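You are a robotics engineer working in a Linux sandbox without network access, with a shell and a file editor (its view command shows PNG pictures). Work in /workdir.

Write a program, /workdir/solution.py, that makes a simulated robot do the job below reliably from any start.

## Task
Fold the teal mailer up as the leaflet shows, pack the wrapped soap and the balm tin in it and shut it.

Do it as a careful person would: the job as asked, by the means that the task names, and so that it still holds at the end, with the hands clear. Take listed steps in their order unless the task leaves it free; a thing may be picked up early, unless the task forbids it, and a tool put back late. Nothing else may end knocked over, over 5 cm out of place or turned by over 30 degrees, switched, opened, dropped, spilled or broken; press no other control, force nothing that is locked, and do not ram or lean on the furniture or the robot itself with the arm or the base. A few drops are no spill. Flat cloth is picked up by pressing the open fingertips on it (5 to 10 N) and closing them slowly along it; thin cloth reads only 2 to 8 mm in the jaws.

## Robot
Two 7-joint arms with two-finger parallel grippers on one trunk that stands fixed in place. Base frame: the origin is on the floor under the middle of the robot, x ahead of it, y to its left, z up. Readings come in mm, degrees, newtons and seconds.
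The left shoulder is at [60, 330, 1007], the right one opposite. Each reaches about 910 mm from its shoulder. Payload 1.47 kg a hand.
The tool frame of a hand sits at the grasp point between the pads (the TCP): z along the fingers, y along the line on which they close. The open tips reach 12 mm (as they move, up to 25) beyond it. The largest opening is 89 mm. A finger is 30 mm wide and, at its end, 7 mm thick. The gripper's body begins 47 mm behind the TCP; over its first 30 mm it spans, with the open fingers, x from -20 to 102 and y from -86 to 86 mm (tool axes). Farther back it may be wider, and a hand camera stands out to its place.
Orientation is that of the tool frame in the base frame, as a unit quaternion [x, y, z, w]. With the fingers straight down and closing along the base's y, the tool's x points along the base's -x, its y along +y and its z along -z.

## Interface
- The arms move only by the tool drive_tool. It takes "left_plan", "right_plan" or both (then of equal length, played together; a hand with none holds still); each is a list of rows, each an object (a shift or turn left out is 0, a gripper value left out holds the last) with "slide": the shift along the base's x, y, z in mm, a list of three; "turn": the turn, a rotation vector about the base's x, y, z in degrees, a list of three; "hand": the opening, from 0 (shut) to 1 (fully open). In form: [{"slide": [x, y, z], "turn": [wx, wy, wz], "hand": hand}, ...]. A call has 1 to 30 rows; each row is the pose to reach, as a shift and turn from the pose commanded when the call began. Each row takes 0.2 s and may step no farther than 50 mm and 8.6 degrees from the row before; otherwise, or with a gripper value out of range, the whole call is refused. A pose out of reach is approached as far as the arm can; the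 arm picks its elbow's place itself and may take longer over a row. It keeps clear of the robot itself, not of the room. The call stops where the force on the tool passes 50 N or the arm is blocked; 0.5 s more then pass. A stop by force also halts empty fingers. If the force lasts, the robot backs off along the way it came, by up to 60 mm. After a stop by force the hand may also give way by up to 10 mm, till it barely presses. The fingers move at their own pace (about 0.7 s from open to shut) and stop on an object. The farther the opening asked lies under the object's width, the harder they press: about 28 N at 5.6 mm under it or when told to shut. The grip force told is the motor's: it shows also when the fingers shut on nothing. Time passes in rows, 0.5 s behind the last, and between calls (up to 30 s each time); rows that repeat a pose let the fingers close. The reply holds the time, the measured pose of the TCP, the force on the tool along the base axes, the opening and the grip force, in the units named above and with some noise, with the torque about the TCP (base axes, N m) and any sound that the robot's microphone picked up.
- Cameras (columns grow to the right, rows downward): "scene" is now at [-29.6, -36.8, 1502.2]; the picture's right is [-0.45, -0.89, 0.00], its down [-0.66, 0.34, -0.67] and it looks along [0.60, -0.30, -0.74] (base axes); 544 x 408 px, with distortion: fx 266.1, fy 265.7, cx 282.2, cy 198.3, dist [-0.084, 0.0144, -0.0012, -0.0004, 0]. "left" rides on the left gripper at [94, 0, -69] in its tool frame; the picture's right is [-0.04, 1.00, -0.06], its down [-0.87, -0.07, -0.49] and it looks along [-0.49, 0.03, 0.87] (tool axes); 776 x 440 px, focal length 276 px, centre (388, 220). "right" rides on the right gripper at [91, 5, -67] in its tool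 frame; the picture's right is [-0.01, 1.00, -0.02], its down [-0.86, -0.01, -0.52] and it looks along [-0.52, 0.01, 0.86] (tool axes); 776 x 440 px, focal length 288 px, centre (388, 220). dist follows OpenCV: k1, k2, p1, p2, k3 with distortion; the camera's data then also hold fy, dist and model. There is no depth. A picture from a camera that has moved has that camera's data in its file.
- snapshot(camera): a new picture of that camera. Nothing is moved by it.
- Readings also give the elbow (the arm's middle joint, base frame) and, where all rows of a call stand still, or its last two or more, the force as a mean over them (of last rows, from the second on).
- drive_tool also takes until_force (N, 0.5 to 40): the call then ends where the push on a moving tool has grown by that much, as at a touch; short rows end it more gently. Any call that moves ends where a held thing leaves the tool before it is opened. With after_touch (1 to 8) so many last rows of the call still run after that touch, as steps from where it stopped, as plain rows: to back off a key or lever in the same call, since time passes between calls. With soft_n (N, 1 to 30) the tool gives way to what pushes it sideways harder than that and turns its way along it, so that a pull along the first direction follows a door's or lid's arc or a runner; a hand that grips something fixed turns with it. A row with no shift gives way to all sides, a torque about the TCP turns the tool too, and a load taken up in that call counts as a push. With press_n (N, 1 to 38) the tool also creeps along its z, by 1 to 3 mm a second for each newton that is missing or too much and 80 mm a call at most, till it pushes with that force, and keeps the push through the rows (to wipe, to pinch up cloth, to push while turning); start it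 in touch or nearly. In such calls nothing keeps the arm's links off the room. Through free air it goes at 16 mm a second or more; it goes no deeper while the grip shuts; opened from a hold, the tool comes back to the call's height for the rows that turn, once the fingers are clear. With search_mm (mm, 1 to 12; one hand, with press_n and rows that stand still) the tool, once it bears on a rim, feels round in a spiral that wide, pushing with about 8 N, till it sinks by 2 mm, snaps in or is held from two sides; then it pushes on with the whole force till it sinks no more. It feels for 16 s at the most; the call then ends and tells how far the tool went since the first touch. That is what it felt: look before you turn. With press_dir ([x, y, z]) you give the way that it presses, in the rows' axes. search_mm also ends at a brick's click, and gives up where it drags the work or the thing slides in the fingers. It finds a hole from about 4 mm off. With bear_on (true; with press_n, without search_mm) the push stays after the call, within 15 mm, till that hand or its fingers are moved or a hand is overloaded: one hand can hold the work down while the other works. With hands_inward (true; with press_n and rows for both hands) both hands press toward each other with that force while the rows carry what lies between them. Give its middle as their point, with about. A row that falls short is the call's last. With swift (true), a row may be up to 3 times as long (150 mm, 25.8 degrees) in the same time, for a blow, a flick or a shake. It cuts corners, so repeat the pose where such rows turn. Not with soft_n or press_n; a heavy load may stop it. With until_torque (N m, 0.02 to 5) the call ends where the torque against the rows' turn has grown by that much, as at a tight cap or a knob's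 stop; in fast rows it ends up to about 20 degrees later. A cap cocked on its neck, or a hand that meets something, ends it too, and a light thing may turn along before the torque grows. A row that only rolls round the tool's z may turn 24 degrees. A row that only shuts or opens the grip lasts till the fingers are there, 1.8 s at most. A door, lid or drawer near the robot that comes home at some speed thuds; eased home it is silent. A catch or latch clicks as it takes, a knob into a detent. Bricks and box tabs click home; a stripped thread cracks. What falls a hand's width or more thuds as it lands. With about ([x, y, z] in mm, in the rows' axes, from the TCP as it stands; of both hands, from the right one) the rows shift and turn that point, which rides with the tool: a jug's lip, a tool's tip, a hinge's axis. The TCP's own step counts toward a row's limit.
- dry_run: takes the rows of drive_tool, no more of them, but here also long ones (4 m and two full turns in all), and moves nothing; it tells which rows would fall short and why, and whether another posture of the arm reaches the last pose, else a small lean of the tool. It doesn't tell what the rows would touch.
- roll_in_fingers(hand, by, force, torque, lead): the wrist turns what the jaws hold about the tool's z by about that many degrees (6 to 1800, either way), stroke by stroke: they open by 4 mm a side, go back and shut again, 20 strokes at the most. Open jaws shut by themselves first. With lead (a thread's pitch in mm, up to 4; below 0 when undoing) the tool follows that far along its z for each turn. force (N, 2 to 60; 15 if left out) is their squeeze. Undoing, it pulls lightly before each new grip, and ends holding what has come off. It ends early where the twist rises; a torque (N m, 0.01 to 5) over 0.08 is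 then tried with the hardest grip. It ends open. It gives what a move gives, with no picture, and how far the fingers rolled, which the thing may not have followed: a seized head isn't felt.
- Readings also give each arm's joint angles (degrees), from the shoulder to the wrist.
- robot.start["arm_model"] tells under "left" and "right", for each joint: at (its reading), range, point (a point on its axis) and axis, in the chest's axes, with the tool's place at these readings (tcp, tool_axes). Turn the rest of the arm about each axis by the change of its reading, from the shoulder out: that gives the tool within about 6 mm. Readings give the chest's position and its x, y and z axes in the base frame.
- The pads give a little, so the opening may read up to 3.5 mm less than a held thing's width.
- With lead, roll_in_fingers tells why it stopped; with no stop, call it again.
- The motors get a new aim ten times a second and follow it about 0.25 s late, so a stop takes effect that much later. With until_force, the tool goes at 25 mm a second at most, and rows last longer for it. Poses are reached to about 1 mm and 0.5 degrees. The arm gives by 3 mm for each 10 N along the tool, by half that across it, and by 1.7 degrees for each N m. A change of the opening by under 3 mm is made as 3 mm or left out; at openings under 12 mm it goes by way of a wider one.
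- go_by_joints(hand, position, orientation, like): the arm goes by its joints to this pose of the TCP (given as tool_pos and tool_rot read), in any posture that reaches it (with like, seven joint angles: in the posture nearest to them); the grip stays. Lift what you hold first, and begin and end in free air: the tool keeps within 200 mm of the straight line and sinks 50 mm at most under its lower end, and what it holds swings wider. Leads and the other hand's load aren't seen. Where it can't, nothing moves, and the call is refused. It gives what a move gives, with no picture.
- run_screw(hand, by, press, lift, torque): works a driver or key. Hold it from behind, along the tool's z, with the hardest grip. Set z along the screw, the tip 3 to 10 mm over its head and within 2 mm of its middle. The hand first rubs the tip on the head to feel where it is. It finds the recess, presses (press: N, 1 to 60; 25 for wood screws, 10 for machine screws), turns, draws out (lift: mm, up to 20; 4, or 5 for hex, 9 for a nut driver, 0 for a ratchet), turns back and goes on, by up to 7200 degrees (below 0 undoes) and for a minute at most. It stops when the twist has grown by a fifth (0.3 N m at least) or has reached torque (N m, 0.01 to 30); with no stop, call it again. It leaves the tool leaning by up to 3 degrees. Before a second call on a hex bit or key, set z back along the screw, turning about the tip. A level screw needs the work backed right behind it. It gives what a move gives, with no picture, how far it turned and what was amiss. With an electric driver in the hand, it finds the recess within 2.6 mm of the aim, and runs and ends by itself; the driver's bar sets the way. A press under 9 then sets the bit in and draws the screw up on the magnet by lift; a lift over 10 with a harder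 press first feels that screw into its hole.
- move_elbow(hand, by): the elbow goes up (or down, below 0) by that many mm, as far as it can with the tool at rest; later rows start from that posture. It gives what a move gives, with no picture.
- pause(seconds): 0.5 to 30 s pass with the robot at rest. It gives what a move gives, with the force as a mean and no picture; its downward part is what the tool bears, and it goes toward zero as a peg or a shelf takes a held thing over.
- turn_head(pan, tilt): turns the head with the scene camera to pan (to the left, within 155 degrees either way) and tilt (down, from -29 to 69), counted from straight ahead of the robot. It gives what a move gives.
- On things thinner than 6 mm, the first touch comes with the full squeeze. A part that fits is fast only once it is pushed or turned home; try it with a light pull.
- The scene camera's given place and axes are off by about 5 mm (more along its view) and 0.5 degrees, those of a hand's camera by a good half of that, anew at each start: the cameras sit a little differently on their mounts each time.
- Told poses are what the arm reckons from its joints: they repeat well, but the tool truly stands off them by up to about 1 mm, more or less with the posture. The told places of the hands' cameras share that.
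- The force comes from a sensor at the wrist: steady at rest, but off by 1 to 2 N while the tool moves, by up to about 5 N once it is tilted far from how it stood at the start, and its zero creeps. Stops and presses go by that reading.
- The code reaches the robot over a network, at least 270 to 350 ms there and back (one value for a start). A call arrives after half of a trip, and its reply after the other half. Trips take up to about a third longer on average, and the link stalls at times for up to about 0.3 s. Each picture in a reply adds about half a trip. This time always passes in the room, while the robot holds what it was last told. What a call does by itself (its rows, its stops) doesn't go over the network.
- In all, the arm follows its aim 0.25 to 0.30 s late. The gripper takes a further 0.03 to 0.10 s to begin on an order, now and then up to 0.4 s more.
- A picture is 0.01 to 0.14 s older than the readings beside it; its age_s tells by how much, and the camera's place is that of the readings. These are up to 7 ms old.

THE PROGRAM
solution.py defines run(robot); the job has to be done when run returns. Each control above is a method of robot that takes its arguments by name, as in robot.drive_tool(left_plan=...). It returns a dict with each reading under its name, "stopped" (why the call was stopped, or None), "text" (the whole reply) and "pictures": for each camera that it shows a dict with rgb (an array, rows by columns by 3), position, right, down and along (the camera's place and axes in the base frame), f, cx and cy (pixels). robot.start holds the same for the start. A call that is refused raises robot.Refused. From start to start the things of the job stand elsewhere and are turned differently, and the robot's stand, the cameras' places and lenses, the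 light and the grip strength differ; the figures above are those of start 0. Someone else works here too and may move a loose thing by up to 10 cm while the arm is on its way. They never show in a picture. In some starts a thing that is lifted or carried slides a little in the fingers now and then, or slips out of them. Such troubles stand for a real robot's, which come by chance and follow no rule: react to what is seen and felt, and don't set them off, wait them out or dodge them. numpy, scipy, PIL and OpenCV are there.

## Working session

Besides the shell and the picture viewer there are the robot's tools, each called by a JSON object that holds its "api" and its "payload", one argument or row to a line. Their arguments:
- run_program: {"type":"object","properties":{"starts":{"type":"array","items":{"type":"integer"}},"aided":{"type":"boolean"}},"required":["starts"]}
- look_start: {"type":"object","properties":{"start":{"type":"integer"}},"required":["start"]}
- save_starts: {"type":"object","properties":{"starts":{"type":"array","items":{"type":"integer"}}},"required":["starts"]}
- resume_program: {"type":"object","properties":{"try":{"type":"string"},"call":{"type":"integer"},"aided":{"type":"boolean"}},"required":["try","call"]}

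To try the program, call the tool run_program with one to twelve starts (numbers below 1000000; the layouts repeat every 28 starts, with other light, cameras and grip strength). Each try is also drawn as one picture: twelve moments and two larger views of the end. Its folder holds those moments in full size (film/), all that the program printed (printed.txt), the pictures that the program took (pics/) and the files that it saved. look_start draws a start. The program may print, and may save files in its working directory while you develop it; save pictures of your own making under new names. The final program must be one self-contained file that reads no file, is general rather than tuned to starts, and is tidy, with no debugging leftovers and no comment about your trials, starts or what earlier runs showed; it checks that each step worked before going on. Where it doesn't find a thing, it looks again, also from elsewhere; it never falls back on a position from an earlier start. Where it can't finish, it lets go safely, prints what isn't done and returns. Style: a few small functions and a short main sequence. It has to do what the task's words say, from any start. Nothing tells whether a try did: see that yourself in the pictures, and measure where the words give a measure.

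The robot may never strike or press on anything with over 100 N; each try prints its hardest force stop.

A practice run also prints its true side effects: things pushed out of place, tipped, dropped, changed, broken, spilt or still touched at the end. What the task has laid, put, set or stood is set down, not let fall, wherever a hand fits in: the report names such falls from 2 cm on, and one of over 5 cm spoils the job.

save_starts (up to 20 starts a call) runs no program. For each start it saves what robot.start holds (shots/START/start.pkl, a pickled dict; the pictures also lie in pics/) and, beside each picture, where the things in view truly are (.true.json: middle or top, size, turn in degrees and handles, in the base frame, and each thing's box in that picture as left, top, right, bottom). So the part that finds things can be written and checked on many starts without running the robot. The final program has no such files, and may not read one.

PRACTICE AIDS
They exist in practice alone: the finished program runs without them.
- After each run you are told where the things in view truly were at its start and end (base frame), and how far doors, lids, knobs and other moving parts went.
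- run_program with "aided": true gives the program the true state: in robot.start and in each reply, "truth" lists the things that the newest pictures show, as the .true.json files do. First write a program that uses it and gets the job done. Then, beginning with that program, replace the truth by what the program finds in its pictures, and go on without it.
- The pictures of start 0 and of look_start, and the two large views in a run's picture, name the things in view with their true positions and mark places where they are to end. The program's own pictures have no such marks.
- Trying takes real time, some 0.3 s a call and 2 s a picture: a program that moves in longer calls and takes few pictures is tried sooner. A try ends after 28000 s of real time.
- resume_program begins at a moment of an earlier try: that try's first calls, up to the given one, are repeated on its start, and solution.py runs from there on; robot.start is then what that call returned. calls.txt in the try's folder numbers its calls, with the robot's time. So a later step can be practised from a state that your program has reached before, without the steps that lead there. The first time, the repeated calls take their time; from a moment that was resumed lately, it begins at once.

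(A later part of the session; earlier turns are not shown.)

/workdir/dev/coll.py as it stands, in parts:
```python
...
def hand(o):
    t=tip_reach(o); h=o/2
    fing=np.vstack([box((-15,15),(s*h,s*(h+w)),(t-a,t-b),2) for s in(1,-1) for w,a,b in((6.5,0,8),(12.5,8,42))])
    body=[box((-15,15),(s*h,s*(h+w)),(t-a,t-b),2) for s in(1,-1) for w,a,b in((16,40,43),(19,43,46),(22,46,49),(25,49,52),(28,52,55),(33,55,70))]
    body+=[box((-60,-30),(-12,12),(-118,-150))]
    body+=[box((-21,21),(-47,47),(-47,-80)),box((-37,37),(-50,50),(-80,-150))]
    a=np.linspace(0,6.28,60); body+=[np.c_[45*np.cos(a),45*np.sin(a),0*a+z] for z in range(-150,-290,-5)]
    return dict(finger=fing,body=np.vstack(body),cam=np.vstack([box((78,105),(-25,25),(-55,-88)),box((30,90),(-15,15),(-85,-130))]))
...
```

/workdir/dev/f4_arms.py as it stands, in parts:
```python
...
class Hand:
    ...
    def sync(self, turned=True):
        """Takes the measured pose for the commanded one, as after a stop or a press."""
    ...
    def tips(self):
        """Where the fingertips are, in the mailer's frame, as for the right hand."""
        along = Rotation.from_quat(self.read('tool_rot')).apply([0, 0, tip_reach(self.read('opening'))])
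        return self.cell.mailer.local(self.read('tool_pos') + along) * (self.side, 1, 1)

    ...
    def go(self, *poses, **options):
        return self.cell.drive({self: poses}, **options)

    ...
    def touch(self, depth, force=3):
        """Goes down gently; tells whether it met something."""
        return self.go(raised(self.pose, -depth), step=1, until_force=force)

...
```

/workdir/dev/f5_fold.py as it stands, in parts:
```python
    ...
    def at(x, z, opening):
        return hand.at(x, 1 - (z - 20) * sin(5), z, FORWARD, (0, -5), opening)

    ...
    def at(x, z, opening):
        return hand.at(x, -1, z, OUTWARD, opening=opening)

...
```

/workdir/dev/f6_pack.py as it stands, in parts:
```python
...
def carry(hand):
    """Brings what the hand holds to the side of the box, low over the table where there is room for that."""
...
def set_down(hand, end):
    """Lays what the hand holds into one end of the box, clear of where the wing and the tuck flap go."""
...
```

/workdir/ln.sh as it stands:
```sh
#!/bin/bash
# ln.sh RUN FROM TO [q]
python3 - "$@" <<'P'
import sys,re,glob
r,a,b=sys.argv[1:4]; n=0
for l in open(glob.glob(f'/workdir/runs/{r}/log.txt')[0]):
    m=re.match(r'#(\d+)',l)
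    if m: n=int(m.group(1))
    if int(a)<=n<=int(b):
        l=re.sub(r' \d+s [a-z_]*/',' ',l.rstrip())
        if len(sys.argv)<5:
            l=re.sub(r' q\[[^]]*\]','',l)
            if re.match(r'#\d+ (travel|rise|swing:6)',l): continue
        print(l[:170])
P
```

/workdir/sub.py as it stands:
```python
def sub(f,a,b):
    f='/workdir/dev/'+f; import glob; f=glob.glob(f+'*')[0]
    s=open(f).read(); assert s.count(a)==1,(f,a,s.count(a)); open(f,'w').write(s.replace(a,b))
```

{"api": "run_program", "payload": {
  "starts": [30,45,47,52,29,49,43,39],
  "aided": true
}}

```text
start 30: the program ran to its end; ended at 1157 s after 498 calls; force stops 0; side effects: gift soap was dropped, not set down; gift balm was dropped, not set down; wrapped soap was let fall 17 cm into its place; balm tin was let fall 17 cm into its place; picture: runs/087_start30/film.png
truly, at the start (base frame, mm): teal mailer middle [552.0, -203.0, 749.0], turned -92.0 degrees; wrapped soap middle [588.0, -474.0, 757.0], turned 12.0 degrees; teal mailer inside top [556.0, -203.0, 750.0], turned -92.0 degrees; balm tin middle [713.0, -414.0, 756.0], turned 142.0 degrees; teal mailer left front ear middle [472.0, -84.0, 749.0], turned to -0.0 degrees (shut 90.0, open 0.0); teal mailer right inner wall middle [544.0, -391.0, 749.0], turned to 0.0 degrees (shut 90.0, open 0.0); teal mailer front wall middle [466.0, -199.0, 749.0], turned to 0.0 degrees (shut 90.0, open 0.0); teal mailer right front ear middle [462.0, -314.0, 749.0], turned to -0.0 degrees (shut 90.0, open 0.0); teal mailer left wall top middle [559.0, -47.0, 749.0], turned to 0.0 degrees (shut 90.0, open 0.0); teal mailer left outer wall middle [557.0, -80.0, 749.0], turned to -0.0 degrees (shut 90.0, open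 0.0); scrap tin middle [441.0, 123.0, 762.0], turned -29.0 degrees; teal mailer right wall top middle [545.0, -359.0, 749.0], turned to 0.0 degrees (shut 90.0, open 0.0); teal mailer left inner wall middle [560.0, -15.0, 749.0], turned to 0.0 degrees (shut 90.0, open 0.0); teal mailer right outer wall middle [547.0, -326.0, 749.0], turned to -0.0 degrees (shut 90.0, open 0.0); teal mailer left back ear middle [641.0, -92.0, 749.0], turned to 0.0 degrees (shut 90.0, open 0.0); teal mailer right back ear middle [632.0, -321.0, 749.0], turned to 0.0 degrees (shut 90.0, open 0.0)
truly, at the end (base frame, mm): teal mailer right wall top middle [538.0, -249.0, 808.0], turned to 88.9 degrees (shut 90.0, open 0.0); teal mailer left wall top middle [582.0, -74.0, 808.0], turned to 90.0 degrees (shut 90.0, open 0.0); teal mailer right outer wall middle [537.0, -252.0, 779.0], turned to 89.5 degrees (shut 90.0, open 0.0); teal mailer right lid wing middle [540.0, -241.0, 784.0], turned to 89.0 degrees (shut 90.0, open 0.0); teal mailer right inner wall middle [539.0, -245.0, 779.0], turned to 90.4 degrees (shut 90.0, open 0.0); teal mailer left outer wall middle [583.0, -70.0, 779.0], turned to 89.5 degrees (shut 90.0, open 0.0); teal mailer left lid wing middle [581.0, -81.0, 784.0], turned to 89.0 degrees (shut 90.0, open 0.0); teal mailer left inner wall middle [581.0, -77.0, 779.0], turned to 89.3 degrees (shut 90.0, open 0.0); teal mailer lid middle [560.0, -161.0, 805.0], turned to 91.5 degrees (shut 90.0, open 0.0); teal mailer front wall middle [505.0, -147.0, 778.0], turned to 89.5 degrees (shut 90.0, open 0.0); scrap tin middle [441.0, 123.0, 762.0], turned -29.0 degrees; teal mailer back wall middle [614.0, -175.0, 778.0], turned to 90.9 degrees (shut 90.0, open 0.0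); knurled top nut middle [396.0, 332.0, 884.0], turned -75.0 degrees; chrome handle middle [365.0, 324.0, 867.0], turned -75.0 degrees; chrome dome middle [396.0, 332.0, 841.0], turned -75.0 degrees; leaflet middle [909.0, -46.0, 880.0], turned -67.0 degrees
truly, parts that move: teal mailer left front ear turns from 90 (shut) to 0 (open) degrees: -0 at the start, -4.2 to 135 on the way, 89.5 at the end; teal mailer right inner wall turns from 90 (shut) to 0 (open) degrees: 0 at the start, 0 to 108.5 on the way, 90.4 at the end; teal mailer front wall turns from 90 (shut) to 0 (open) degrees: 0 at the start, 0 to 136.8 on the way, 89.5 at the end; teal mailer right front ear turns from 90 (shut) to 0 (open) degrees: -0 at the start, -4.2 to 133.2 on the way, 89.5 at the end; teal mailer left wall top turns from 90 (shut) to 0 (open) degrees: 0 at the start, -0.3 to 99 on the way, 90 at the end; teal mailer left outer wall turns from 90 (shut) to 0 (open) degrees: -0 at the start, -0 to 94.7 on the way, 89.5 at the end; teal mailer right wall top turns from 90 (shut) to 0 (open) degrees: 0 at the start, 0 to 98.9 on the way, 88.9 at the end; teal mailer left inner wall turns from 90 (shut) to 0 (open) degrees: 0 at the start, 0 to 108.6 on the way, 89.3 at the end
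  !#336 set_down/grip:694 heard: thud
  !#383 set_down/grip:694 heard: thud
END ALL #498 bw=91 fw=90 lbe=90 lfe=90 liw=89 llw=89 low=90 lwt=90 l=92 rbe=90 rfe=90 riw=90 rlw=89 row=90 rwt=89 tf=88 D[0,1,0] 0

start 45: the program ran to its end; ended at 1109 s after 468 calls; force stops 0; side effects: gift soap was dropped, not set down; gift balm was dropped, not set down; wrapped soap was let fall 9 cm into its place; balm tin was let fall 17 cm into its place; picture: runs/087_start45/film.png
truly, at the start (base frame, mm): teal mailer middle [422.0, -265.0, 736.0], turned -107.0 degrees; wrapped soap middle [402.0, -581.0, 744.0], turned -55.0 degrees; teal mailer inside top [425.0, -266.0, 737.0], turned -107.0 degrees; balm tin middle [501.0, -508.0, 743.0], turned -176.0 degrees; knurled top nut middle [518.0, 195.0, 871.0], turned -98.0 degrees; teal mailer right inner wall middle [365.0, -444.0, 736.0], turned to 0.0 degrees (shut 90.0, open 0.0); chrome handle middle [486.0, 200.0, 854.0], turned -98.0 degrees; teal mailer right wall top middle [375.0, -414.0, 736.0], turned to 0.0 degrees (shut 90.0, open 0.0); teal mailer right back ear middle [468.0, -400.0, 736.0], turned to 0.0 degrees (shut 90.0, open 0.0); teal mailer right outer wall middle [385.0, -382.0, 736.0], turned to -0.0 degrees (shut 90.0, open 0.0); scrap tin middle [416.0, 69.0, 749.0], turned -48.0 degrees; chrome dome middle [518.0, 195.0, 828.0], turned -98.0 degrees; teal mailer left front ear middle [375.0, -130.0, 736.0], turned to -0.0 degrees (shut 90.0, open 0.0); teal mailer left inner wall middle [478.0, -85.0, 736.0], turned to 0.0 degrees (shut 90.0, open 0.0); teal mailer left wall top middle [468.0, -116.0, 736.0], turned to 0.0 degrees (shut 90.0, open 0.0); teal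 mailer right lid wing middle [554.0, -415.0, 736.0], turned to 0.0 degrees (shut 90.0, open 0.0)
truly, at the end (base frame, mm): teal mailer right wall top middle [535.0, -249.0, 795.0], turned to 88.9 degrees (shut 90.0, open 0.0); teal mailer left wall top middle [582.0, -75.0, 795.0], turned to 92.4 degrees (shut 90.0, open 0.0); teal mailer right outer wall middle [535.0, -252.0, 766.0], turned to 89.5 degrees (shut 90.0, open 0.0); teal mailer right lid wing middle [538.0, -242.0, 771.0], turned to 89.0 degrees (shut 90.0, open 0.0); teal mailer left outer wall middle [583.0, -71.0, 766.0], turned to 89.5 degrees (shut 90.0, open 0.0); teal mailer left lid wing middle [581.0, -82.0, 771.0], turned to 89.0 degrees (shut 90.0, open 0.0); knurled top nut middle [518.0, 195.0, 871.0], turned -98.0 degrees; teal mailer left inner wall middle [581.0, -78.0, 766.0], turned to 86.9 degrees (shut 90.0, open 0.0); chrome handle middle [486.0, 200.0, 854.0], turned -98.0 degrees; chrome dome middle [518.0, 195.0, 828.0], turned -98.0 degrees; teal mailer lid middle [559.0, -162.0, 793.0], turned to 91.5 degrees (shut 90.0, open 0.0); teal mailer front wall middle [504.0, -147.0, 765.0], turned to 89.4 degrees (shut 90.0, open 0.0); scrap tin middle [416.0, 69.0, 749.0], turned -48.0 degrees; teal mailer back wall middle [613.0, -176.0, 766.0], turned to 90.9 degrees (shut 90.0, open 0.0); worn cartridge middle [468.0, 353.0, 781.0], turned -58.0 degrees; leaflet middle [855.0, -414.0, 867.0], turned -99.0 degrees
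truly, parts that move: teal mailer right inner wall turns from 90 (shut) to 0 (open) degrees: 0 at the start, 0 to 109.2 on the way, 90.4 at the end; teal mailer right wall top turns from 90 (shut) to 0 (open) degrees: 0 at the start, 0 to 99.3 on the way, 88.9 at the end; teal mailer right back ear turns from 90 (shut) to 0 (open) degrees: 0 at the start, -5 to 128.1 on the way, 89.5 at the end; teal mailer right outer wall turns from 90 (shut) to 0 (open) degrees: -0 at the start, -0 to 93 on the way, 89.5 at the end; teal mailer left front ear turns from 90 (shut) to 0 (open) degrees: -0 at the start, -8.7 to 136.5 on the way, 89.5 at the end; teal mailer left inner wall turns from 90 (shut) to 0 (open) degrees: 0 at the start, 0 to 109.1 on the way, 86.9 at the end; teal mailer left wall top turns from 90 (shut) to 0 (open) degrees: 0 at the start, -0.3 to 99.5 on the way, 92.4 at the end; teal mailer right lid wing turns from 90 (shut) to 0 (open) degrees: 0 at the start, -1.7 to 131.1 on the way, 89 at the end
  !#353 set_down/grip:694 heard: thud
END ALL #468 bw=91 fw=89 lbe=90 lfe=90 liw=87 llw=89 low=90 lwt=92 l=92 rbe=90 rfe=90 riw=90 rlw=89 row=90 rwt=89 tf=88 D[0,-1,0] -0

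start 47: the program ran to its end; ended at 1182 s after 510 calls; force stops 0; side effects: gift soap was dropped, not set down; gift balm was dropped, not set down; wrapped soap was let fall 17 cm into its place; balm tin was let fall 17 cm into its place; picture: runs/087_start47/film.png
truly, at the start (base frame, mm): teal mailer middle [498.0, -192.0, 737.0], turned 165.0 degrees; wrapped soap middle [504.0, -565.0, 745.0], turned 164.0 degrees; teal mailer inside top [497.0, -196.0, 739.0], turned 165.0 degrees; balm tin middle [644.0, -545.0, 744.0], turned 26.0 degrees; teal mailer right front ear middle [410.0, -80.0, 737.0], turned to -0.0 degrees (shut 90.0, open 0.0); scrap tin middle [454.0, 66.0, 750.0], turned -45.0 degrees; teal mailer front wall middle [521.0, -109.0, 737.0], turned to 0.0 degrees (shut 90.0, open 0.0); teal mailer tuck flap middle [432.0, -434.0, 737.0], turned to -0.0 degrees (shut 90.0, open 0.0); teal mailer right outer wall middle [380.0, -159.0, 737.0], turned to -0.0 degrees (shut 90.0, open 0.0); teal mailer right wall top middle [348.0, -151.0, 737.0], turned to -0.0 degrees (shut 90.0, open 0.0); teal mailer right inner wall middle [317.0, -142.0, 737.0], turned to -0.0 degrees (shut 90.0, open 0.0); teal mailer right lid wing middle [353.0, -330.0, 737.0], turned to 0.0 degrees (shut 90.0, open 0.0); knurled top nut middle [454.0, 257.0, 872.0], turned -82.0 degrees; teal mailer left front ear middle [631.0, -140.0, 737.0], turned to -0.0 degrees (shut 90.0, open 0.0); teal mailer lid middle [454.0, -356.0, 737.0], turned to -0.0 degrees (shut 90.0, open 0.0); chrome handle middle [422.0, 253.0, 856.0], turned -82.0 degrees
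truly, at the end (base frame, mm): teal mailer right wall top middle [541.0, -250.0, 796.0], turned to 88.8 degrees (shut 90.0, open 0.0); teal mailer left wall top middle [583.0, -75.0, 796.0], turned to 92.7 degrees (shut 90.0, open 0.0); teal mailer right outer wall middle [540.0, -254.0, 767.0], turned to 89.5 degrees (shut 90.0, open 0.0); teal mailer right lid wing middle [544.0, -243.0, 772.0], turned to 89.0 degrees (shut 90.0, open 0.0); teal mailer left outer wall middle [583.0, -72.0, 767.0], turned to 89.5 degrees (shut 90.0, open 0.0); teal mailer left lid wing middle [582.0, -83.0, 772.0], turned to 89.0 degrees (shut 90.0, open 0.0); scrap tin middle [454.0, 66.0, 750.0], turned -45.0 degrees; teal mailer lid middle [563.0, -163.0, 794.0], turned to 91.5 degrees (shut 90.0, open 0.0); teal mailer front wall middle [507.0, -150.0, 766.0], turned to 89.5 degrees (shut 90.0, open 0.0); teal mailer back wall middle [616.0, -176.0, 767.0], turned to 90.9 degrees (shut 90.0, open 0.0); knurled top nut middle [454.0, 257.0, 872.0], turned -82.0 degrees; chrome handle middle [422.0, 253.0, 856.0], turned -82.0 degrees; chrome dome middle [454.0, 257.0, 829.0], turned -82.0 degrees; leaflet middle [871.0, -85.0, 868.0], turned -75.0 degrees
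truly, parts that move: teal mailer right front ear turns from 90 (shut) to 0 (open) degrees: -0 at the start, -3.3 to 132.2 on the way, 89.5 at the end; teal mailer front wall turns from 90 (shut) to 0 (open) degrees: 0 at the start, 0 to 136.3 on the way, 89.5 at the end; teal mailer tuck flap turns from 90 (shut) to 0 (open) degrees: -0 at the start, -0 to 125.8 on the way, 88.1 at the end; teal mailer right outer wall turns from 90 (shut) to 0 (open) degrees: -0 at the start, -0 to 93.8 on the way, 89.5 at the end; teal mailer right wall top turns from 90 (shut) to 0 (open) degrees: -0 at the start, -0 to 98.5 on the way, 88.8 at the end; teal mailer right inner wall turns from 90 (shut) to 0 (open) degrees: -0 at the start, -0 to 108.5 on the way, 90.5 at the end; teal mailer right lid wing turns from 90 (shut) to 0 (open) degrees: 0 at the start, -1.7 to 130.3 on the way, 89 at the end; teal mailer left front ear turns from 90 (shut) to 0 (open) degrees: -0 at the start, -3.3 to 137.3 on the way, 89.5 at the end
  !#363 set_down/grip:694 heard: thud
  !#395 set_down/grip:694 heard: thud
END ALL #510 bw=91 fw=90 lbe=90 lfe=90 liw=87 llw=89 low=90 lwt=93 l=92 rbe=90 rfe=90 riw=90 rlw=89 row=90 rwt=89 tf=88 D[1,0,0] 0

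start 52: the program ran to its end; ended at 1115 s after 498 calls; force stops 0; side effects: gift balm was dropped, not set down; gift soap was dropped, not set down; wrapped soap was let fall 16 cm into its place; balm tin was let fall 17 cm into its place; picture: runs/087_start52/film.png
truly, at the start (base frame, mm): teal mailer middle [581.0, -227.0, 743.0], turned -16.0 degrees; wrapped soap middle [601.0, -432.0, 751.0], turned -109.0 degrees; teal mailer inside top [582.0, -223.0, 745.0], turned -16.0 degrees; balm tin middle [719.0, -472.0, 752.0], turned -134.0 degrees; teal mailer left back ear middle [494.0, -114.0, 743.0], turned to 0.0 degrees (shut 90.0, open 0.0); teal mailer left inner wall middle [400.0, -175.0, 743.0], turned to 0.0 degrees (shut 90.0, open 0.0); teal mailer left lid wing middle [528.0, -34.0, 743.0], turned to 0.0 degrees (shut 90.0, open 0.0); teal mailer left wall top middle [431.0, -184.0, 743.0], turned to 0.0 degrees (shut 90.0, open 0.0); teal mailer left front ear middle [447.0, -276.0, 743.0], turned to -0.0 degrees (shut 90.0, open 0.0); teal mailer left outer wall middle [462.0, -193.0, 743.0], turned to -0.0 degrees (shut 90.0, open 0.0); teal mailer front wall middle [557.0, -309.0, 743.0], turned to 0.0 degrees (shut 90.0, open 0.0); scrap tin middle [460.0, 144.0, 756.0], turned -82.0 degrees; teal mailer back wall middle [604.0, -144.0, 743.0], turned to -0.0 degrees (shut 90.0, open 0.0); teal mailer lid middle [628.0, -63.0, 743.0], turned to -0.0 degrees (shut 90.0, open 0.0); knurled top nut middle [435.0, 320.0, 879.0], turned -77.0 degrees; chrome handle middle [404.0, 313.0, 862.0], turned -77.0 degrees
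truly, at the end (base frame, mm): teal mailer right wall top middle [542.0, -252.0, 803.0], turned to 87.7 degrees (shut 90.0, open 0.0); teal mailer left wall top middle [582.0, -77.0, 802.0], turned to 92.3 degrees (shut 90.0, open 0.0); teal mailer right outer wall middle [541.0, -256.0, 773.0], turned to 89.5 degrees (shut 90.0, open 0.0); teal mailer right lid wing middle [545.0, -245.0, 778.0], turned to 89.0 degrees (shut 90.0, open 0.0); teal mailer left outer wall middle [583.0, -73.0, 773.0], turned to 89.5 degrees (shut 90.0, open 0.0); teal mailer left lid wing middle [581.0, -84.0, 779.0], turned to 89.0 degrees (shut 90.0, open 0.0); teal mailer lid middle [563.0, -165.0, 800.0], turned to 91.5 degrees (shut 90.0, open 0.0); teal mailer front wall middle [507.0, -152.0, 773.0], turned to 89.5 degrees (shut 90.0, open 0.0); scrap tin middle [460.0, 144.0, 756.0], turned -82.0 degrees; teal mailer back wall middle [617.0, -177.0, 773.0], turned to 90.9 degrees (shut 90.0, open 0.0); knurled top nut middle [435.0, 320.0, 879.0], turned -77.0 degrees; chrome handle middle [404.0, 313.0, 862.0], turned -77.0 degrees; chrome dome middle [435.0, 320.0, 835.0], turned -77.0 degrees; leaflet middle [917.0, -165.0, 875.0], turned -80.0 degrees
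truly, parts that move: teal mailer left back ear turns from 90 (shut) to 0 (open) degrees: 0 at the start, -5.6 to 133.8 on the way, 89.5 at the end; teal mailer left inner wall turns from 90 (shut) to 0 (open) degrees: 0 at the start, 0 to 109.1 on the way, 87 at the end; teal mailer left lid wing turns from 90 (shut) to 0 (open) degrees: 0 at the start, 0 to 130.4 on the way, 89 at the end; teal mailer left wall top turns from 90 (shut) to 0 (open) degrees: 0 at the start, -0.3 to 99.1 on the way, 92.3 at the end; teal mailer left front ear turns from 90 (shut) to 0 (open) degrees: -0 at the start, -6.2 to 138.2 on the way, 89.5 at the end; teal mailer left outer wall turns from 90 (shut) to 0 (open) degrees: -0 at the start, -0 to 94.3 on the way, 89.5 at the end; teal mailer front wall turns from 90 (shut) to 0 (open) degrees: 0 at the start, 0 to 137.8 on the way, 89.5 at the end; teal mailer back wall turns from 90 (shut) to 0 (open) degrees: -0 at the start, -0 to 91.3 on the way, 90.9 at the end
  !#336 set_down/grip:694 heard: thud
  !#383 set_down/grip:694 heard: thud
END ALL #498 bw=91 fw=90 lbe=90 lfe=90 liw=87 llw=89 low=90 lwt=92 l=92 rbe=90 rfe=90 riw=92 rlw=89 row=90 rwt=88 tf=88 D[-1,0,0] -0

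start 29: the program ran to its end; ended at 1332 s after 592 calls; force stops 0; side effects: gift balm was dropped, not set down; gift soap was dropped, not set down; wrapped soap was let fall 17 cm into its place; balm tin was let fall 16 cm into its place; picture: runs/087_start29/film.png
truly, at the start (base frame, mm): teal mailer middle [590.0, -203.0, 746.0], turned -38.0 degrees; wrapped soap middle [683.0, -433.0, 755.0], turned -142.0 degrees; teal mailer inside top [592.0, -199.0, 748.0], turned -38.0 degrees; balm tin middle [419.0, -312.0, 753.0], turned -85.0 degrees; teal mailer left inner wall middle [442.0, -86.0, 746.0], turned to 0.0 degrees (shut 90.0, open 0.0); teal mailer left wall top middle [468.0, -106.0, 746.0], turned to 0.0 degrees (shut 90.0, open 0.0); teal mailer front wall middle [537.0, -270.0, 746.0], turned to 0.0 degrees (shut 90.0, open 0.0); teal mailer left outer wall middle [493.0, -126.0, 746.0], turned to -0.0 degrees (shut 90.0, open 0.0); scrap tin middle [408.0, 132.0, 759.0], turned -77.0 degrees; teal mailer right front ear middle [628.0, -340.0, 746.0], turned to -0.0 degrees (shut 90.0, open 0.0); teal mailer left back ear middle [552.0, -65.0, 746.0], turned to 0.0 degrees (shut 90.0, open 0.0); teal mailer left front ear middle [447.0, -198.0, 746.0], turned to -0.0 degrees (shut 90.0, open 0.0); teal mailer left lid wing middle [615.0, -4.0, 746.0], turned to 0.0 degrees (shut 90.0, open 0.0); teal mailer right outer wall middle [686.0, -279.0, 746.0], turned to -0.0 degrees (shut 90.0, open 0.0); teal mailer right wall top middle [712.0, -299.0, 746.0], turned to 0.0 degrees (shut 90.0, open 0.0); knurled top nut middle [476.0, 339.0, 881.0], turned -84.0 degrees
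truly, at the end (base frame, mm): teal mailer middle [532.0, -135.0, 746.0], turned -103.0 degrees; wrapped soap middle [551.0, -95.0, 758.0], turned -15.0 degrees; teal mailer inside top [536.0, -136.0, 748.0], turned -103.0 degrees; balm tin middle [536.0, -179.0, 756.0], turned -139.0 degrees; teal mailer left lid wing middle [587.0, -41.0, 856.0], turned to -1.1 degrees (shut 90.0, open 0.0); teal mailer right lid wing middle [528.0, -235.0, 849.0], turned to 39.7 degrees (shut 90.0, open 0.0); teal mailer left wall top middle [552.0, -47.0, 805.0], turned to 88.9 degrees (shut 90.0, open 0.0); teal mailer right wall top middle [511.0, -222.0, 805.0], turned to 94.3 degrees (shut 90.0, open 0.0); teal mailer tuck flap middle [529.0, -134.0, 927.0], turned to 1.5 degrees (shut 90.0, open 0.0); teal mailer left outer wall middle [553.0, -44.0, 776.0], turned to 89.5 degrees (shut 90.0, open 0.0); teal mailer left front ear middle [522.0, -40.0, 775.0], turned to 89.5 degrees (shut 90.0, open 0.0); teal mailer right outer wall middle [510.0, -226.0, 776.0], turned to 89.5 degrees (shut 90.0, open 0.0); teal mailer left inner wall middle [552.0, -51.0, 776.0], turned to 90.4 degrees (shut 90.0, open 0.0); teal mailer right inner wall middle [512.0, -219.0, 776.0], turned to 84.9 degrees (shut 90.0, open 0.0); teal mailer lid middle [564.0, -142.0, 855.0], turned to 25.8 degrees (shut 90.0, open 0.0); teal mailer front wall middle [477.0, -122.0, 775.0], turned to 89.5 degrees (shut 90.0, open 0.0)
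truly, parts that move: teal mailer left inner wall turns from 90 (shut) to 0 (open) degrees: 0 at the start, 0 to 107.3 on the way, 90.4 at the end; teal mailer left wall top turns from 90 (shut) to 0 (open) degrees: 0 at the start, -0.3 to 99.3 on the way, 88.9 at the end; teal mailer front wall turns from 90 (shut) to 0 (open) degrees: 0 at the start, 0 to 136 on the way, 89.5 at the end; teal mailer left outer wall turns from 90 (shut) to 0 (open) degrees: -0 at the start, -0 to 94.5 on the way, 89.5 at the end; teal mailer right front ear turns from 90 (shut) to 0 (open) degrees: -0 at the start, -2.9 to 133 on the way, 89.5 at the end; teal mailer left back ear turns from 90 (shut) to 0 (open) degrees: 0 at the start, -1.2 to 132 on the way, 89.5 at the end; teal mailer left front ear turns from 90 (shut) to 0 (open) degrees: -0 at the start, -2.9 to 136.6 on the way, 89.5 at the end; teal mailer left lid wing turns from 90 (shut) to 0 (open) degrees: 0 at the start, -1.1 to 0 on the way, -1.1 at the end
  !#365 set_down/grip:694 heard: thud
  !#391 park/travel:710 stopped in row 6 (right hand): the held thing left the tool; the commanded pose is now the measured one
13 pack: the right hand has no grip on the balm tin
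  !#422 set_down/grip:694 heard: thud
CHECK FAILED 13 pack the balm tin #428 bw=89 fw=89 lbe=90 lfe=90 liw=88 low=90 lwt=91 l=26 rbe=90 rfe=90 riw=91 rlw=2 row=90 rwt=88 D[-29,73,0] 14
CHECK FAILED 14 fold the right wing #466 bw=90 fw=89 lbe=90 lfe=90 liw=89 low=90 lwt=91 l=26 rbe=90 rfe=90 riw=86 rlw=32 row=90 rwt=94 D[-1,0,0] 0
CHECK FAILED 14 fold the right wing #496 bw=90 fw=90 lbe=90 lfe=90 liw=90 low=90 lwt=91 l=26 rbe=90 rfe=90 riw=85 rlw=34 row=90 rwt=94 D[-1,-1,0] 0
CHECK FAILED 14 fold the right wing #527 bw=90 fw=90 lbe=90 lfe=90 liw=90 low=90 lwt=90 l=26 rbe=90 rfe=90 riw=85 rlw=35 row=90 rwt=94 D[-1,-1,0] 0
CHECK FAILED 14 fold the right wing #557 bw=90 fw=90 lbe=90 lfe=90 liw=91 low=90 lwt=90 l=27 rbe=90 rfe=90 riw=85 rlw=47 row=90 rwt=94 D[0,0,1] 0
CHECK FAILED 14 fold the right wing #588 bw=90 fw=90 lbe=90 lfe=90 liw=91 low=90 lwt=90 l=27 rbe=90 rfe=90 riw=85 rlw=49 row=90 rwt=94 D[0,-1,1] 0 t1
END 14 #592 bw=90 fw=90 lbe=90 lfe=90 liw=90 low=90 lwt=89 l=26 rbe=90 rfe=90 riw=85 rlw=40 row=90 rwt=94 D[0,-1,0] 0

start 49: the program ran to its end; ended at 1184 s after 499 calls; force stops 0; side effects: gift soap was dropped, not set down; gift balm was dropped, not set down; wrapped soap was let fall 16 cm into its place; balm tin was let fall 12 cm into its place; picture: runs/087_start49/film.png
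truly, at the start (base frame, mm): teal mailer middle [562.0, 138.0, 735.0], turned -34.0 degrees; wrapped soap middle [809.0, -56.0, 743.0], turned 170.0 degrees; teal mailer inside top [564.0, 141.0, 737.0], turned -34.0 degrees; balm tin middle [606.0, -74.0, 742.0], turned -16.0 degrees; teal mailer left wall top middle [433.0, 225.0, 735.0], turned to 0.0 degrees (shut 90.0, open 0.0); teal mailer left outer wall middle [460.0, 207.0, 735.0], turned to -0.0 degrees (shut 90.0, open 0.0); teal mailer left inner wall middle [406.0, 244.0, 735.0], turned to 0.0 degrees (shut 90.0, open 0.0); teal mailer left front ear middle [420.0, 132.0, 735.0], turned to -0.0 degrees (shut 90.0, open 0.0); teal mailer left back ear middle [515.0, 273.0, 735.0], turned to 0.0 degrees (shut 90.0, open 0.0); teal mailer front wall middle [514.0, 67.0, 735.0], turned to 0.0 degrees (shut 90.0, open 0.0); teal mailer back wall middle [611.0, 209.0, 735.0], turned to -0.0 degrees (shut 90.0, open 0.0); teal mailer left lid wing middle [573.0, 338.0, 735.0], turned to 0.0 degrees (shut 90.0, open 0.0); scrap tin middle [407.0, 440.0, 748.0], turned -82.0 degrees; teal mailer lid middle [658.0, 279.0, 735.0], turned to -0.0 degrees (shut 90.0, open 0.0); teal mailer right front ear middle [610.0, 3.0, 735.0], turned to -0.0 degrees (shut 90.0, open 0.0); teal mailer right outer wall middle [664.0, 69.0, 735.0], turned to -0.0 degrees (shut 90.0, open 0.0)
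truly, at the end (base frame, mm): teal mailer left wall top middle [593.0, 215.0, 794.0], turned to 89.2 degrees (shut 90.0, open 0.0); teal mailer right wall top middle [621.0, 37.0, 794.0], turned to 91.9 degrees (shut 90.0, open 0.0); teal mailer left outer wall middle [593.0, 219.0, 765.0], turned to 89.5 degrees (shut 90.0, open 0.0); teal mailer left lid wing middle [595.0, 208.0, 770.0], turned to 89.0 degrees (shut 90.0, open 0.0); teal mailer right outer wall middle [622.0, 34.0, 765.0], turned to 89.5 degrees (shut 90.0, open 0.0); teal mailer right lid wing middle [621.0, 45.0, 770.0], turned to 89.0 degrees (shut 90.0, open 0.0); teal mailer lid middle [608.0, 126.0, 792.0], turned to 91.5 degrees (shut 90.0, open 0.0); teal mailer front wall middle [551.0, 117.0, 765.0], turned to 89.5 degrees (shut 90.0, open 0.0); teal mailer back wall middle [663.0, 135.0, 765.0], turned to 90.9 degrees (shut 90.0, open 0.0); scrap tin middle [407.0, 440.0, 748.0], turned -82.0 degrees; leaflet middle [937.0, 356.0, 866.0], turned -55.0 degrees; knurled top nut middle [307.0, 606.0, 870.0], turned -57.0 degrees; chrome handle middle [280.0, 588.0, 854.0], turned -57.0 degrees; chrome dome middle [307.0, 606.0, 827.0], turned -57.0 degrees
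truly, parts that move: teal mailer left wall top turns from 90 (shut) to 0 (open) degrees: 0 at the start, 0 to 99.5 on the way, 89.2 at the end; teal mailer left outer wall turns from 90 (shut) to 0 (open) degrees: -0 at the start, -0 to 94.4 on the way, 89.5 at the end; teal mailer left inner wall turns from 90 (shut) to 0 (open) degrees: 0 at the start, 0 to 108.3 on the way, 90.1 at the end; teal mailer left front ear turns from 90 (shut) to 0 (open) degrees: -0 at the start, -6.1 to 135.3 on the way, 89.5 at the end; teal mailer left back ear turns from 90 (shut) to 0 (open) degrees: 0 at the start, -5.6 to 132.1 on the way, 89.5 at the end; teal mailer front wall turns from 90 (shut) to 0 (open) degrees: 0 at the start, 0 to 137.7 on the way, 89.5 at the end; teal mailer back wall turns from 90 (shut) to 0 (open) degrees: -0 at the start, -0 to 92.4 on the way, 90.9 at the end; teal mailer left lid wing turns from 90 (shut) to 0 (open) degrees: 0 at the start, -1.9 to 129.3 on the way, 89 at the end
  !#297 lock_side/roll_inner_wall:1217 stopped in row 5 (right hand): the held thing left the tool; the commanded pose is now the measured one
  !#351 set_down/grip:694 heard: thud
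  !#381 pack/set_down:1423 right hand out of reach,approached as far as the arm can: row 19 (row 19: the arm is stretched; short by 5.0 mm and 0.0 degrees)
END ALL #499 bw=91 fw=90 lbe=90 lfe=90 liw=90 llw=89 low=90 lwt=89 l=92 rbe=90 rfe=90 riw=87 rlw=89 row=90 rwt=92 tf=88 D[-1,-1,0] 0

start 43: the program ran to its end; ended at 1096 s after 482 calls; force stops 0; side effects: gift balm was dropped, not set down; balm tin was let fall 17 cm into its place; picture: runs/087_start43/film.png
truly, at the start (base frame, mm): teal mailer middle [439.0, -208.0, 744.0], turned -157.0 degrees; wrapped soap middle [281.0, -604.0, 752.0], turned -46.0 degrees; teal mailer inside top [440.0, -211.0, 745.0], turned -157.0 degrees; balm tin middle [309.0, -459.0, 751.0], turned 39.0 degrees; teal mailer left front ear middle [512.0, -85.0, 744.0], turned to -0.0 degrees (shut 90.0, open 0.0); teal mailer front wall middle [406.0, -128.0, 744.0], turned to 0.0 degrees (shut 90.0, open 0.0); teal mailer left outer wall middle [552.0, -160.0, 744.0], turned to -0.0 degrees (shut 90.0, open 0.0); teal mailer left wall top middle [582.0, -148.0, 744.0], turned to 0.0 degrees (shut 90.0, open 0.0); scrap tin middle [449.0, 83.0, 756.0], turned -74.0 degrees; teal mailer left inner wall middle [612.0, -135.0, 744.0], turned to 0.0 degrees (shut 90.0, open 0.0); teal mailer right front ear middle [300.0, -174.0, 744.0], turned to -0.0 degrees (shut 90.0, open 0.0); knurled top nut middle [490.0, 230.0, 879.0], turned -99.0 degrees; teal mailer left back ear middle [577.0, -242.0, 744.0], turned to 0.0 degrees (shut 90.0, open 0.0); teal mailer back wall middle [472.0, -287.0, 744.0], turned to -0.0 degrees (shut 90.0, open 0.0); chrome handle middle [458.0, 234.0, 862.0], turned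 -99.0 degrees; teal mailer right outer wall middle [325.0, -255.0, 744.0], turned to -0.0 degrees (shut 90.0, open 0.0)
truly, at the end (base frame, mm): teal mailer right wall top middle [544.0, -249.0, 803.0], turned to 90.6 degrees (shut 90.0, open 0.0); teal mailer left wall top middle [587.0, -74.0, 803.0], turned to 92.2 degrees (shut 90.0, open 0.0); teal mailer right outer wall middle [543.0, -252.0, 773.0], turned to 89.5 degrees (shut 90.0, open 0.0); teal mailer right lid wing middle [547.0, -241.0, 779.0], turned to 89.0 degrees (shut 90.0, open 0.0); teal mailer left outer wall middle [588.0, -70.0, 773.0], turned to 89.5 degrees (shut 90.0, open 0.0); teal mailer left lid wing middle [586.0, -81.0, 779.0], turned to 89.0 degrees (shut 90.0, open 0.0); teal mailer left inner wall middle [587.0, -77.0, 773.0], turned to 87.1 degrees (shut 90.0, open 0.0); teal mailer lid middle [566.0, -161.0, 800.0], turned to 91.5 degrees (shut 90.0, open 0.0); scrap tin middle [449.0, 83.0, 756.0], turned -74.0 degrees; knurled top nut middle [490.0, 230.0, 879.0], turned -99.0 degrees; teal mailer front wall middle [511.0, -148.0, 773.0], turned to 89.5 degrees (shut 90.0, open 0.0); chrome handle middle [458.0, 234.0, 862.0], turned -99.0 degrees; chrome dome middle [490.0, 230.0, 836.0], turned -99.0 degrees; teal mailer back wall middle [620.0, -175.0, 773.0], turned to 90.9 degrees (shut 90.0, open 0.0); leaflet middle [824.0, -298.0, 875.0], turned -100.0 degrees; worn cartridge middle [443.0, 388.0, 789.0], turned -59.0 degrees
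truly, parts that move: teal mailer left front ear turns from 90 (shut) to 0 (open) degrees: -0 at the start, -4.9 to 136.8 on the way, 89.5 at the end; teal mailer front wall turns from 90 (shut) to 0 (open) degrees: 0 at the start, 0 to 137.1 on the way, 89.5 at the end; teal mailer left outer wall turns from 90 (shut) to 0 (open) degrees: -0 at the start, -0 to 94.8 on the way, 89.5 at the end; teal mailer left wall top turns from 90 (shut) to 0 (open) degrees: 0 at the start, -0.3 to 98.8 on the way, 92.2 at the end; teal mailer left inner wall turns from 90 (shut) to 0 (open) degrees: 0 at the start, 0 to 108.9 on the way, 87.1 at the end; teal mailer right front ear turns from 90 (shut) to 0 (open) degrees: -0 at the start, -4.9 to 132.7 on the way, 89.5 at the end; teal mailer left back ear turns from 90 (shut) to 0 (open) degrees: 0 at the start, -5 to 131.1 on the way, 89.5 at the end; teal mailer back wall turns from 90 (shut) to 0 (open) degrees: -0 at the start, -0 to 92.3 on the way, 90.9 at the end
  !#335 set_down/grip:694 heard: thud
  !#367 set_down/grip:694 heard: thud
END ALL #482 bw=91 fw=90 lbe=90 lfe=90 liw=87 llw=89 low=90 lwt=92 l=92 rbe=90 rfe=90 riw=89 rlw=89 row=90 rwt=91 tf=88

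start 39: the program ran to its end; ended at 1142 s after 497 calls; force stops 1, the hardest at 50 N; side effects: gift balm was dropped, not set down; gift soap was dropped, not set down; wrapped soap was let fall 17 cm into its place; balm tin was let fall 17 cm into its place; picture: runs/087_start39/film.png
truly, at the start (base frame, mm): teal mailer middle [416.0, -54.0, 749.0], turned -61.0 degrees; wrapped soap middle [678.0, -199.0, 756.0], turned 153.0 degrees; teal mailer inside top [420.0, -52.0, 750.0], turned -61.0 degrees; balm tin middle [646.0, -386.0, 757.0], turned 66.0 degrees; teal mailer right front ear middle [398.0, -196.0, 749.0], turned to -0.0 degrees (shut 90.0, open 0.0); teal mailer back wall middle [492.0, -12.0, 749.0], turned to -0.0 degrees (shut 90.0, open 0.0); teal mailer front wall middle [341.0, -96.0, 749.0], turned to 0.0 degrees (shut 90.0, open 0.0); teal mailer left back ear middle [435.0, 87.0, 749.0], turned to 0.0 degrees (shut 90.0, open 0.0); teal mailer lid middle [565.0, 28.0, 749.0], turned to -0.0 degrees (shut 90.0, open 0.0); teal mailer left outer wall middle [357.0, 53.0, 749.0], turned to -0.0 degrees (shut 90.0, open 0.0); teal mailer left lid wing middle [516.0, 119.0, 749.0], turned to 0.0 degrees (shut 90.0, open 0.0); teal mailer right outer wall middle [476.0, -162.0, 749.0], turned to -0.0 degrees (shut 90.0, open 0.0); teal mailer right wall top middle [492.0, -191.0, 749.0], turned to 0.0 degrees (shut 90.0, open 0.0); teal mailer left wall top middle [341.0, 82.0, 749.0], turned to 0.0 degrees (shut 90.0, open 0.0); teal mailer right inner wall middle [508.0, -219.0, 749.0], turned to 0.0 degrees (shut 90.0, open 0.0); teal mailer right back ear middle [546.0, -114.0, 749.0], turned to 0.0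 degrees (shut 90.0, open 0.0)
truly, at the end (base frame, mm): teal mailer right wall top middle [483.0, -115.0, 808.0], turned to 88.4 degrees (shut 90.0, open 0.0); teal mailer left wall top middle [493.0, 65.0, 808.0], turned to 91.0 degrees (shut 90.0, open 0.0); teal mailer right outer wall middle [483.0, -118.0, 778.0], turned to 89.5 degrees (shut 90.0, open 0.0); teal mailer right lid wing middle [484.0, -107.0, 784.0], turned to 89.0 degrees (shut 90.0, open 0.0); teal mailer left outer wall middle [493.0, 69.0, 778.0], turned to 89.5 degrees (shut 90.0, open 0.0); teal mailer left lid wing middle [494.0, 58.0, 784.0], turned to 89.0 degrees (shut 90.0, open 0.0); teal mailer left inner wall middle [493.0, 62.0, 779.0], turned to 88.3 degrees (shut 90.0, open 0.0); teal mailer lid middle [489.0, -25.0, 805.0], turned to 91.5 degrees (shut 90.0, open 0.0); teal mailer front wall middle [431.0, -21.0, 778.0], turned to 89.4 degrees (shut 90.0, open 0.0); scrap tin middle [351.0, 269.0, 762.0], turned -91.0 degrees; teal mailer back wall middle [544.0, -28.0, 778.0], turned to 90.9 degrees (shut 90.0, open 0.0); knurled top nut middle [380.0, 413.0, 884.0], turned -79.0 degrees; chrome handle middle [348.0, 406.0, 867.0], turned -79.0 degrees; chrome dome middle [380.0, 413.0, 841.0], turned -79.0 degrees; leaflet middle [853.0, -11.0, 880.0], turned -71.0 degrees
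truly, parts that move: teal mailer right front ear turns from 90 (shut) to 0 (open) degrees: -0 at the start, -4.6 to 131.8 on the way, 89.5 at the end; teal mailer back wall turns from 90 (shut) to 0 (open) degrees: -0 at the start, -0 to 91.3 on the way, 90.9 at the end; teal mailer front wall turns from 90 (shut) to 0 (open) degrees: 0 at the start, 0 to 137 on the way, 89.4 at the end; teal mailer left back ear turns from 90 (shut) to 0 (open) degrees: 0 at the start, -4.6 to 133.1 on the way, 89.5 at the end; teal mailer lid turns from 90 (shut) to 0 (open) degrees: -0 at the start, -5.1 to 91.5 on the way, 91.5 at the end; teal mailer left outer wall turns from 90 (shut) to 0 (open) degrees: -0 at the start, -0 to 95 on the way, 89.5 at the end; teal mailer left lid wing turns from 90 (shut) to 0 (open) degrees: 0 at the start, 0 to 131.1 on the way, 89 at the end; teal mailer right outer wall turns from 90 (shut) to 0 (open) degrees: -0 at the start, -0 to 94.2 on the way, 89.5 at the end
  !#89 raise_back/pry:1059 stopped in row 5 (left hand): the force on the tool passed its limit at 50 N (the readings are from after the stop); the commanded pose is now the measured one
4 raise_back: stopped in row 5 (left hand): the force on the tool passed its limit at 50 N (the readings are from after the stop); the commanded pose is now the measured one
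  !#350 set_down/grip:694 heard: thud
  !#382 set_down/grip:694 heard: thud
END ALL #497 bw=91 fw=89 lbe=90 lfe=90 liw=88 llw=89 low=90 lwt=91 l=92 rbe=90 rfe=90 riw=91 rlw=89 row=90 rwt=88 tf=88 D[1,0,1] 0
```

```bash
cd /workdir && python3 - <<'E'
from sub import sub
sub('f6','''    hand.go(at(14, -10, 100), at(12, 0, 75), step=20)
    hand.sync()
    if not hand.go(at(0, 4, z + 9), step=4, until_force=8):
        hand.touch(14)
    if hand.tips()[2] > z + 12:
''','''    carry(hand)
    hand.go(at(14, -10, 100), at(12, 0, 75), step=20)
    hand.sync()
    felt = hand.go(at(0, 4, z + 9), step=4, until_force=8) or hand.touch(22)
    if not felt or hand.tips()[2] > z + 12:
''')
sub('f6','''    carry(hand)
    set_down(hand, end)''','''    set_down(hand, end)''')
E
./ln.sh 087_start39 80 92 q; sed -n 110,260p dev/f5_fold.py
```

```text
#80 touch:699 l[14.4,14.5,5.7] F[0.5,0.2,0.9] o0 q[36,19,7,137,11,7,-132]  D[0,0,1] 0
#81 hold_down:938 l[13.6,15.1,4.0] F[1.6,-0.3,30.9] o0 q[26,20,16,137,15,6,-137]  D[1,0,1] 0
#82 hold_down:939 l[13.6,15.1,4.0] F[1.5,-0.4,31.4] o0 q[26,20,16,137,15,6,-137]  D[1,0,1] 0
  look82 [419.6,-32.7,746.8,-88.3]  c0.02 |  D[0,-1,1] 0
#85 raise_back:1092 r[104.0,236.2,6.9] F[0.3,0.0,0.3] o0 q[10,42,5,90,16,45,23] H[4,-1,34]  D[0,-1,1] 0
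#86 travel:710 r[104.0,233.1,6.8] F[-0.1,-0.2,0.1] o22 q[20,43,-2,86,2,50,30] H[3,0,32]  D[0,-1,1] 0
#87 touch:699 r[103.8,232.4,0.2] F[0.0,-0.2,0.1] o22 q[20,44,-2,87,2,49,30] H[3,0,32]  D[0,-1,1] 0
#88 pry:1052 r[104.8,227.3,0.4] F[-0.2,8.7,2.1] o22 q[20,42,-2,90,2,47,30] H[3,0,32]  D[0,-1,1] 0
#89 pry:1059 r[106.3,226.5,1.0] F[-0.2,-1.5,2.6] o22 q[19,42,-1,91,4,46,28] H[1,0,2]  D[0,-2,1] 0
  !#89 raise_back/pry:1059 stopped in row 5 (left hand): the force on the tool passed its limit at 50 N (the readings are from after the stop); the commanded pose is now 
#90 rise:702 r[105.8,226.8,108.6] F[-0.3,-0.3,-0.1] o22 q[18,33,-1,87,3,59,29] H[0,-1,3]  D[0,-2,1] 0
#91 travel:710 r[167.4,-6.9,172.1] F[-0.3,-0.2,0.1] o0 q[20,-15,0,137,0,58,32] H[0,-1,3]  D[0,-2,1] 0
#92 rise:702 l[14.6,14.7,110.3] F[0.8,-0.5,-0.1] o0 q[24,4,18,135,14,24,-134]  D[0,-2,1] 0
    def at(x, z, opening):
        return hand.at(x, 1 - (z - 20) * sin(5), z, FORWARD, (0, -5), opening)

    hand.travel(at(97, 70, 21), 110)
    hand.go(at(97, 26, 21), at(94, 26, 17), *[at(91, 26, 12)] * 2, at(90, 20, 12), *[at(90, 20, 0)] * 4, step=6)
    hand.holding = 'ears'
    if not 1.5 < hand.read('opening') < 6:
        fold_ears(hand.cell, hand.side, aloft=False)
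        raise Failed('the ears had to be turned in again')


def hold_upright(hand):
    """Sets a fingertip on each ear and draws them in, down and together, so that both walls stand upright."""
    def at(x, z, opening):
        return hand.at(x, -1, z, OUTWARD, opening=opening)

    hand.travel(at(99, 66, 50), 120)
    if not hand.touch(16):
        raise Failed('no ears under the holding hand')
    hand.go(at(98, 56, 50), at(92, 54, 46), at(90, 50, 37), at(90, 44, 24), *[at(90, 39, 13)] * 2, step=1.2)
    hand.holding = 'down'
    if not 41 < hand.tips()[2] < 52:
        raise Failed('the walls do not come upright')
    hand.go(at(90, 45, 21), step=1.2)


def rock_walls(hand, rise=0):
    """Rocks the walls that a hand holds upright, so that the top of a side wall drops in between them."""
    if hand.holding == 'down':
        pose, sway = raised(hand.pose, rise), hand.at(0, 2.5, 0, 0) - hand.at(0, 0, 0, 0)
        hand.go(pose + sway, pose - sway, hand.pose, step=0.6)


def hold_wall(hand, y, z):
    """Grips the finished side wall."""
    def at(height, opening):
        return hand.at(89.5, y - (height - z) * sin(8), height, FORWARD, (0, -8), opening)

    hand.park(FORWARD)
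    hand.travel(at(80, 30), 100)
    hand.go(at(z, 30), step=6, until_force=8)
    hand.holding = 'wall'
    if not 6 < hand.grip(0) < 14:
        raise Failed('the side wall is not between the fingers')
    shift_box(hand.cell, *hand.cell.station)


def shift_box(cell, x, y, yaw):
    """Brings the box, which one hand grips, to this place; the other hand keeps beside it."""
    mailer = cell.mailer
    shift, angle = np.array([x, y, mailer['z']]) - mailer.origin, yaw - mailer['yaw']
    spin = turn(0, 0, angle)

    def along(pose):
        return np.r_[mailer.origin + shift + spin @ (pose[:3] - mailer.origin), pose[3] + angle, spin[:2, :2] @ pose[4:6], pose[6]]

    if np.linalg.norm(shift) > 15 or abs(angle) > 3:
        cell.drive({hand: [along(hand.pose)] for hand in cell.hands.values()}, step=6)
        mailer.state.update(x=x, y=y, yaw=yaw)


def let_go(hand):
    """Ends whatever hold the hand has, with the work standing on the table, and withdraws."""
    if hand.holding in ('ears', 'wall'):
        if hand.cell.lift:
            hand.go(raised(hand.pose, -hand.cell.lift), step=3, until_force=8)
            hand.cell.note_lift(0)
        hand.holding = None
        hand.grip(22)
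    elif hand.holding in (SOAP, TIN):
        hand.holding = None
        if hand.read('opening') > hand.pose[6] + 3:
            hand.go(raised(hand.pose, 3 - hand.tips()[2]), step=2, until_force=4)
        hand.grip(hand.read('opening') + 10)
    hand.holding = None
    hand.park()


# ---------------------------------------------------------------- folding the tray

class Flap:
    """Pushes the front (end=-1) or back (end=1) wall round its crease, with the fingers' narrow sides."""

    def __init__(self, hand, end, x, lean=15, opening=0):
        self.hand, self.end, self.x, self.lean, self.opening = hand, end, x, lean, opening
        self.length, self.camera = (153, 72) if end > 0 else (58.2, FORWARD)

    def at(self, out, z, twist=-4, leaning=1):
        return self.hand.at(self.x, self.end * (HALF_WIDTH + 15 + out), z, self.camera + self.end * twist,
                            (self.lean * leaning, 0), self.opening)

    def pushing(self, angle, overlap, preload=0):
        """The fingertips reach by overlap past the flap's edge, and are aimed by preload into it."""
        if angle <= 90:
            out, z = self.length * cos(angle), self.length * sin(angle) - overlap
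        else:
            out, z = (self.length - overlap) * cos(angle), (self.length - overlap) * sin(angle)
        return self.at(out + THICK / 2 * sin(angle) - preload, z + THICK / 2 * (1 - cos(angle)))

    def swing(self, start, end, overlap):
        self.hand.go(*[self.pushing(angle, overlap, 2) for angle in np.arange(end, start - 1, -3)[::-1]])

    def pry(self, force, angle):
        """Raises the flat flap. One finger presses on its edge and lifts it a little by friction;
        the other, which has stayed on the table, then takes it over."""
        hand, inward = self.hand, self.at(0, 0) - self.at(1, 0)
        hand.travel(self.at(self.length + 9, 6, 4, 0), 6)
        hand.touch(12, force=2)
        hand.go(hand.pose, hand.pose + inward * (8 + 0.4 * force), step=1, press_n=3, press_dir=DOWN, bear_on=True)
        lift = [self.at(self.length, 6 * share, 4, share) for share in np.linspace(0, 1, 10)]
        change = [self.at(self.length, 6, twist) for twist in range(4, -5, -2)]
        push = [self.pushing(np.degrees(np.arcsin(z / self.length)), z / 22, np.interp(z, (15, 45), (0, -2)))
                for z in np.linspace(8, self.length * sin(angle), 30)]
        for poses in (lift, change, push):
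            missing = force - self.end * hand.force()[1]
            hand.go(*(hand.pose + inward * np.clip(0.5 * missing, 0, 3) + poses - poses[0]))
        hand.cell.wait(3)
        hand.go(*[self.pushing(a, 10, -8) for a in np.linspace(angle, 20, 4)], self.at(self.length + 12, 10), step=25)
        hand.sync()


def fold_front(cell, lead):
    holder, worker = cell.hands[lead], cell.hands[-lead]
    worker.park(FORWARD)
    hold_down(holder, 35, 0, BACKWARD, (22, 12))
    cell.look()
    flap = Flap(worker, -1, 22, lean=0)
    worker.travel(flap.at(72, 6), 90)
    if cell.mailer['front'] < 15:
        Flap(worker, -1, -33, opening=22).pry(11, 55)
    worker.go(flap.at(70, 6))
    flap.swing(15, 90, 8)
    flap.swing(93, 140, 12)
    cell.wait(8)
    worker.go(flap.at(3, 50), flap.at(45, 50), step=10)
    worker.park()
    let_go(holder)
    cell.look(('front', (82, 60, 35, 5)))
    return cell.mailer['front'] > 70


def raise_back(cell, lead):
    """Lifts the back wall with the lid on it half way, by the far edge of a wing."""
    holder, worker = cell.hands[-lead], cell.hands[lead]
    worker.park(75)
    hold_down(holder, 15, 15, 255, (15, -10))
    cell.look()
    flap = Flap(worker, 1, 104)
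    worker.go(worker.at(170, 225, 90, 75), flap.at(165, 40), flap.at(165, 6))
    if cell.mailer['back'] < 8:
        Flap(worker, 1, 104, opening=22).pry(7, 45)
```

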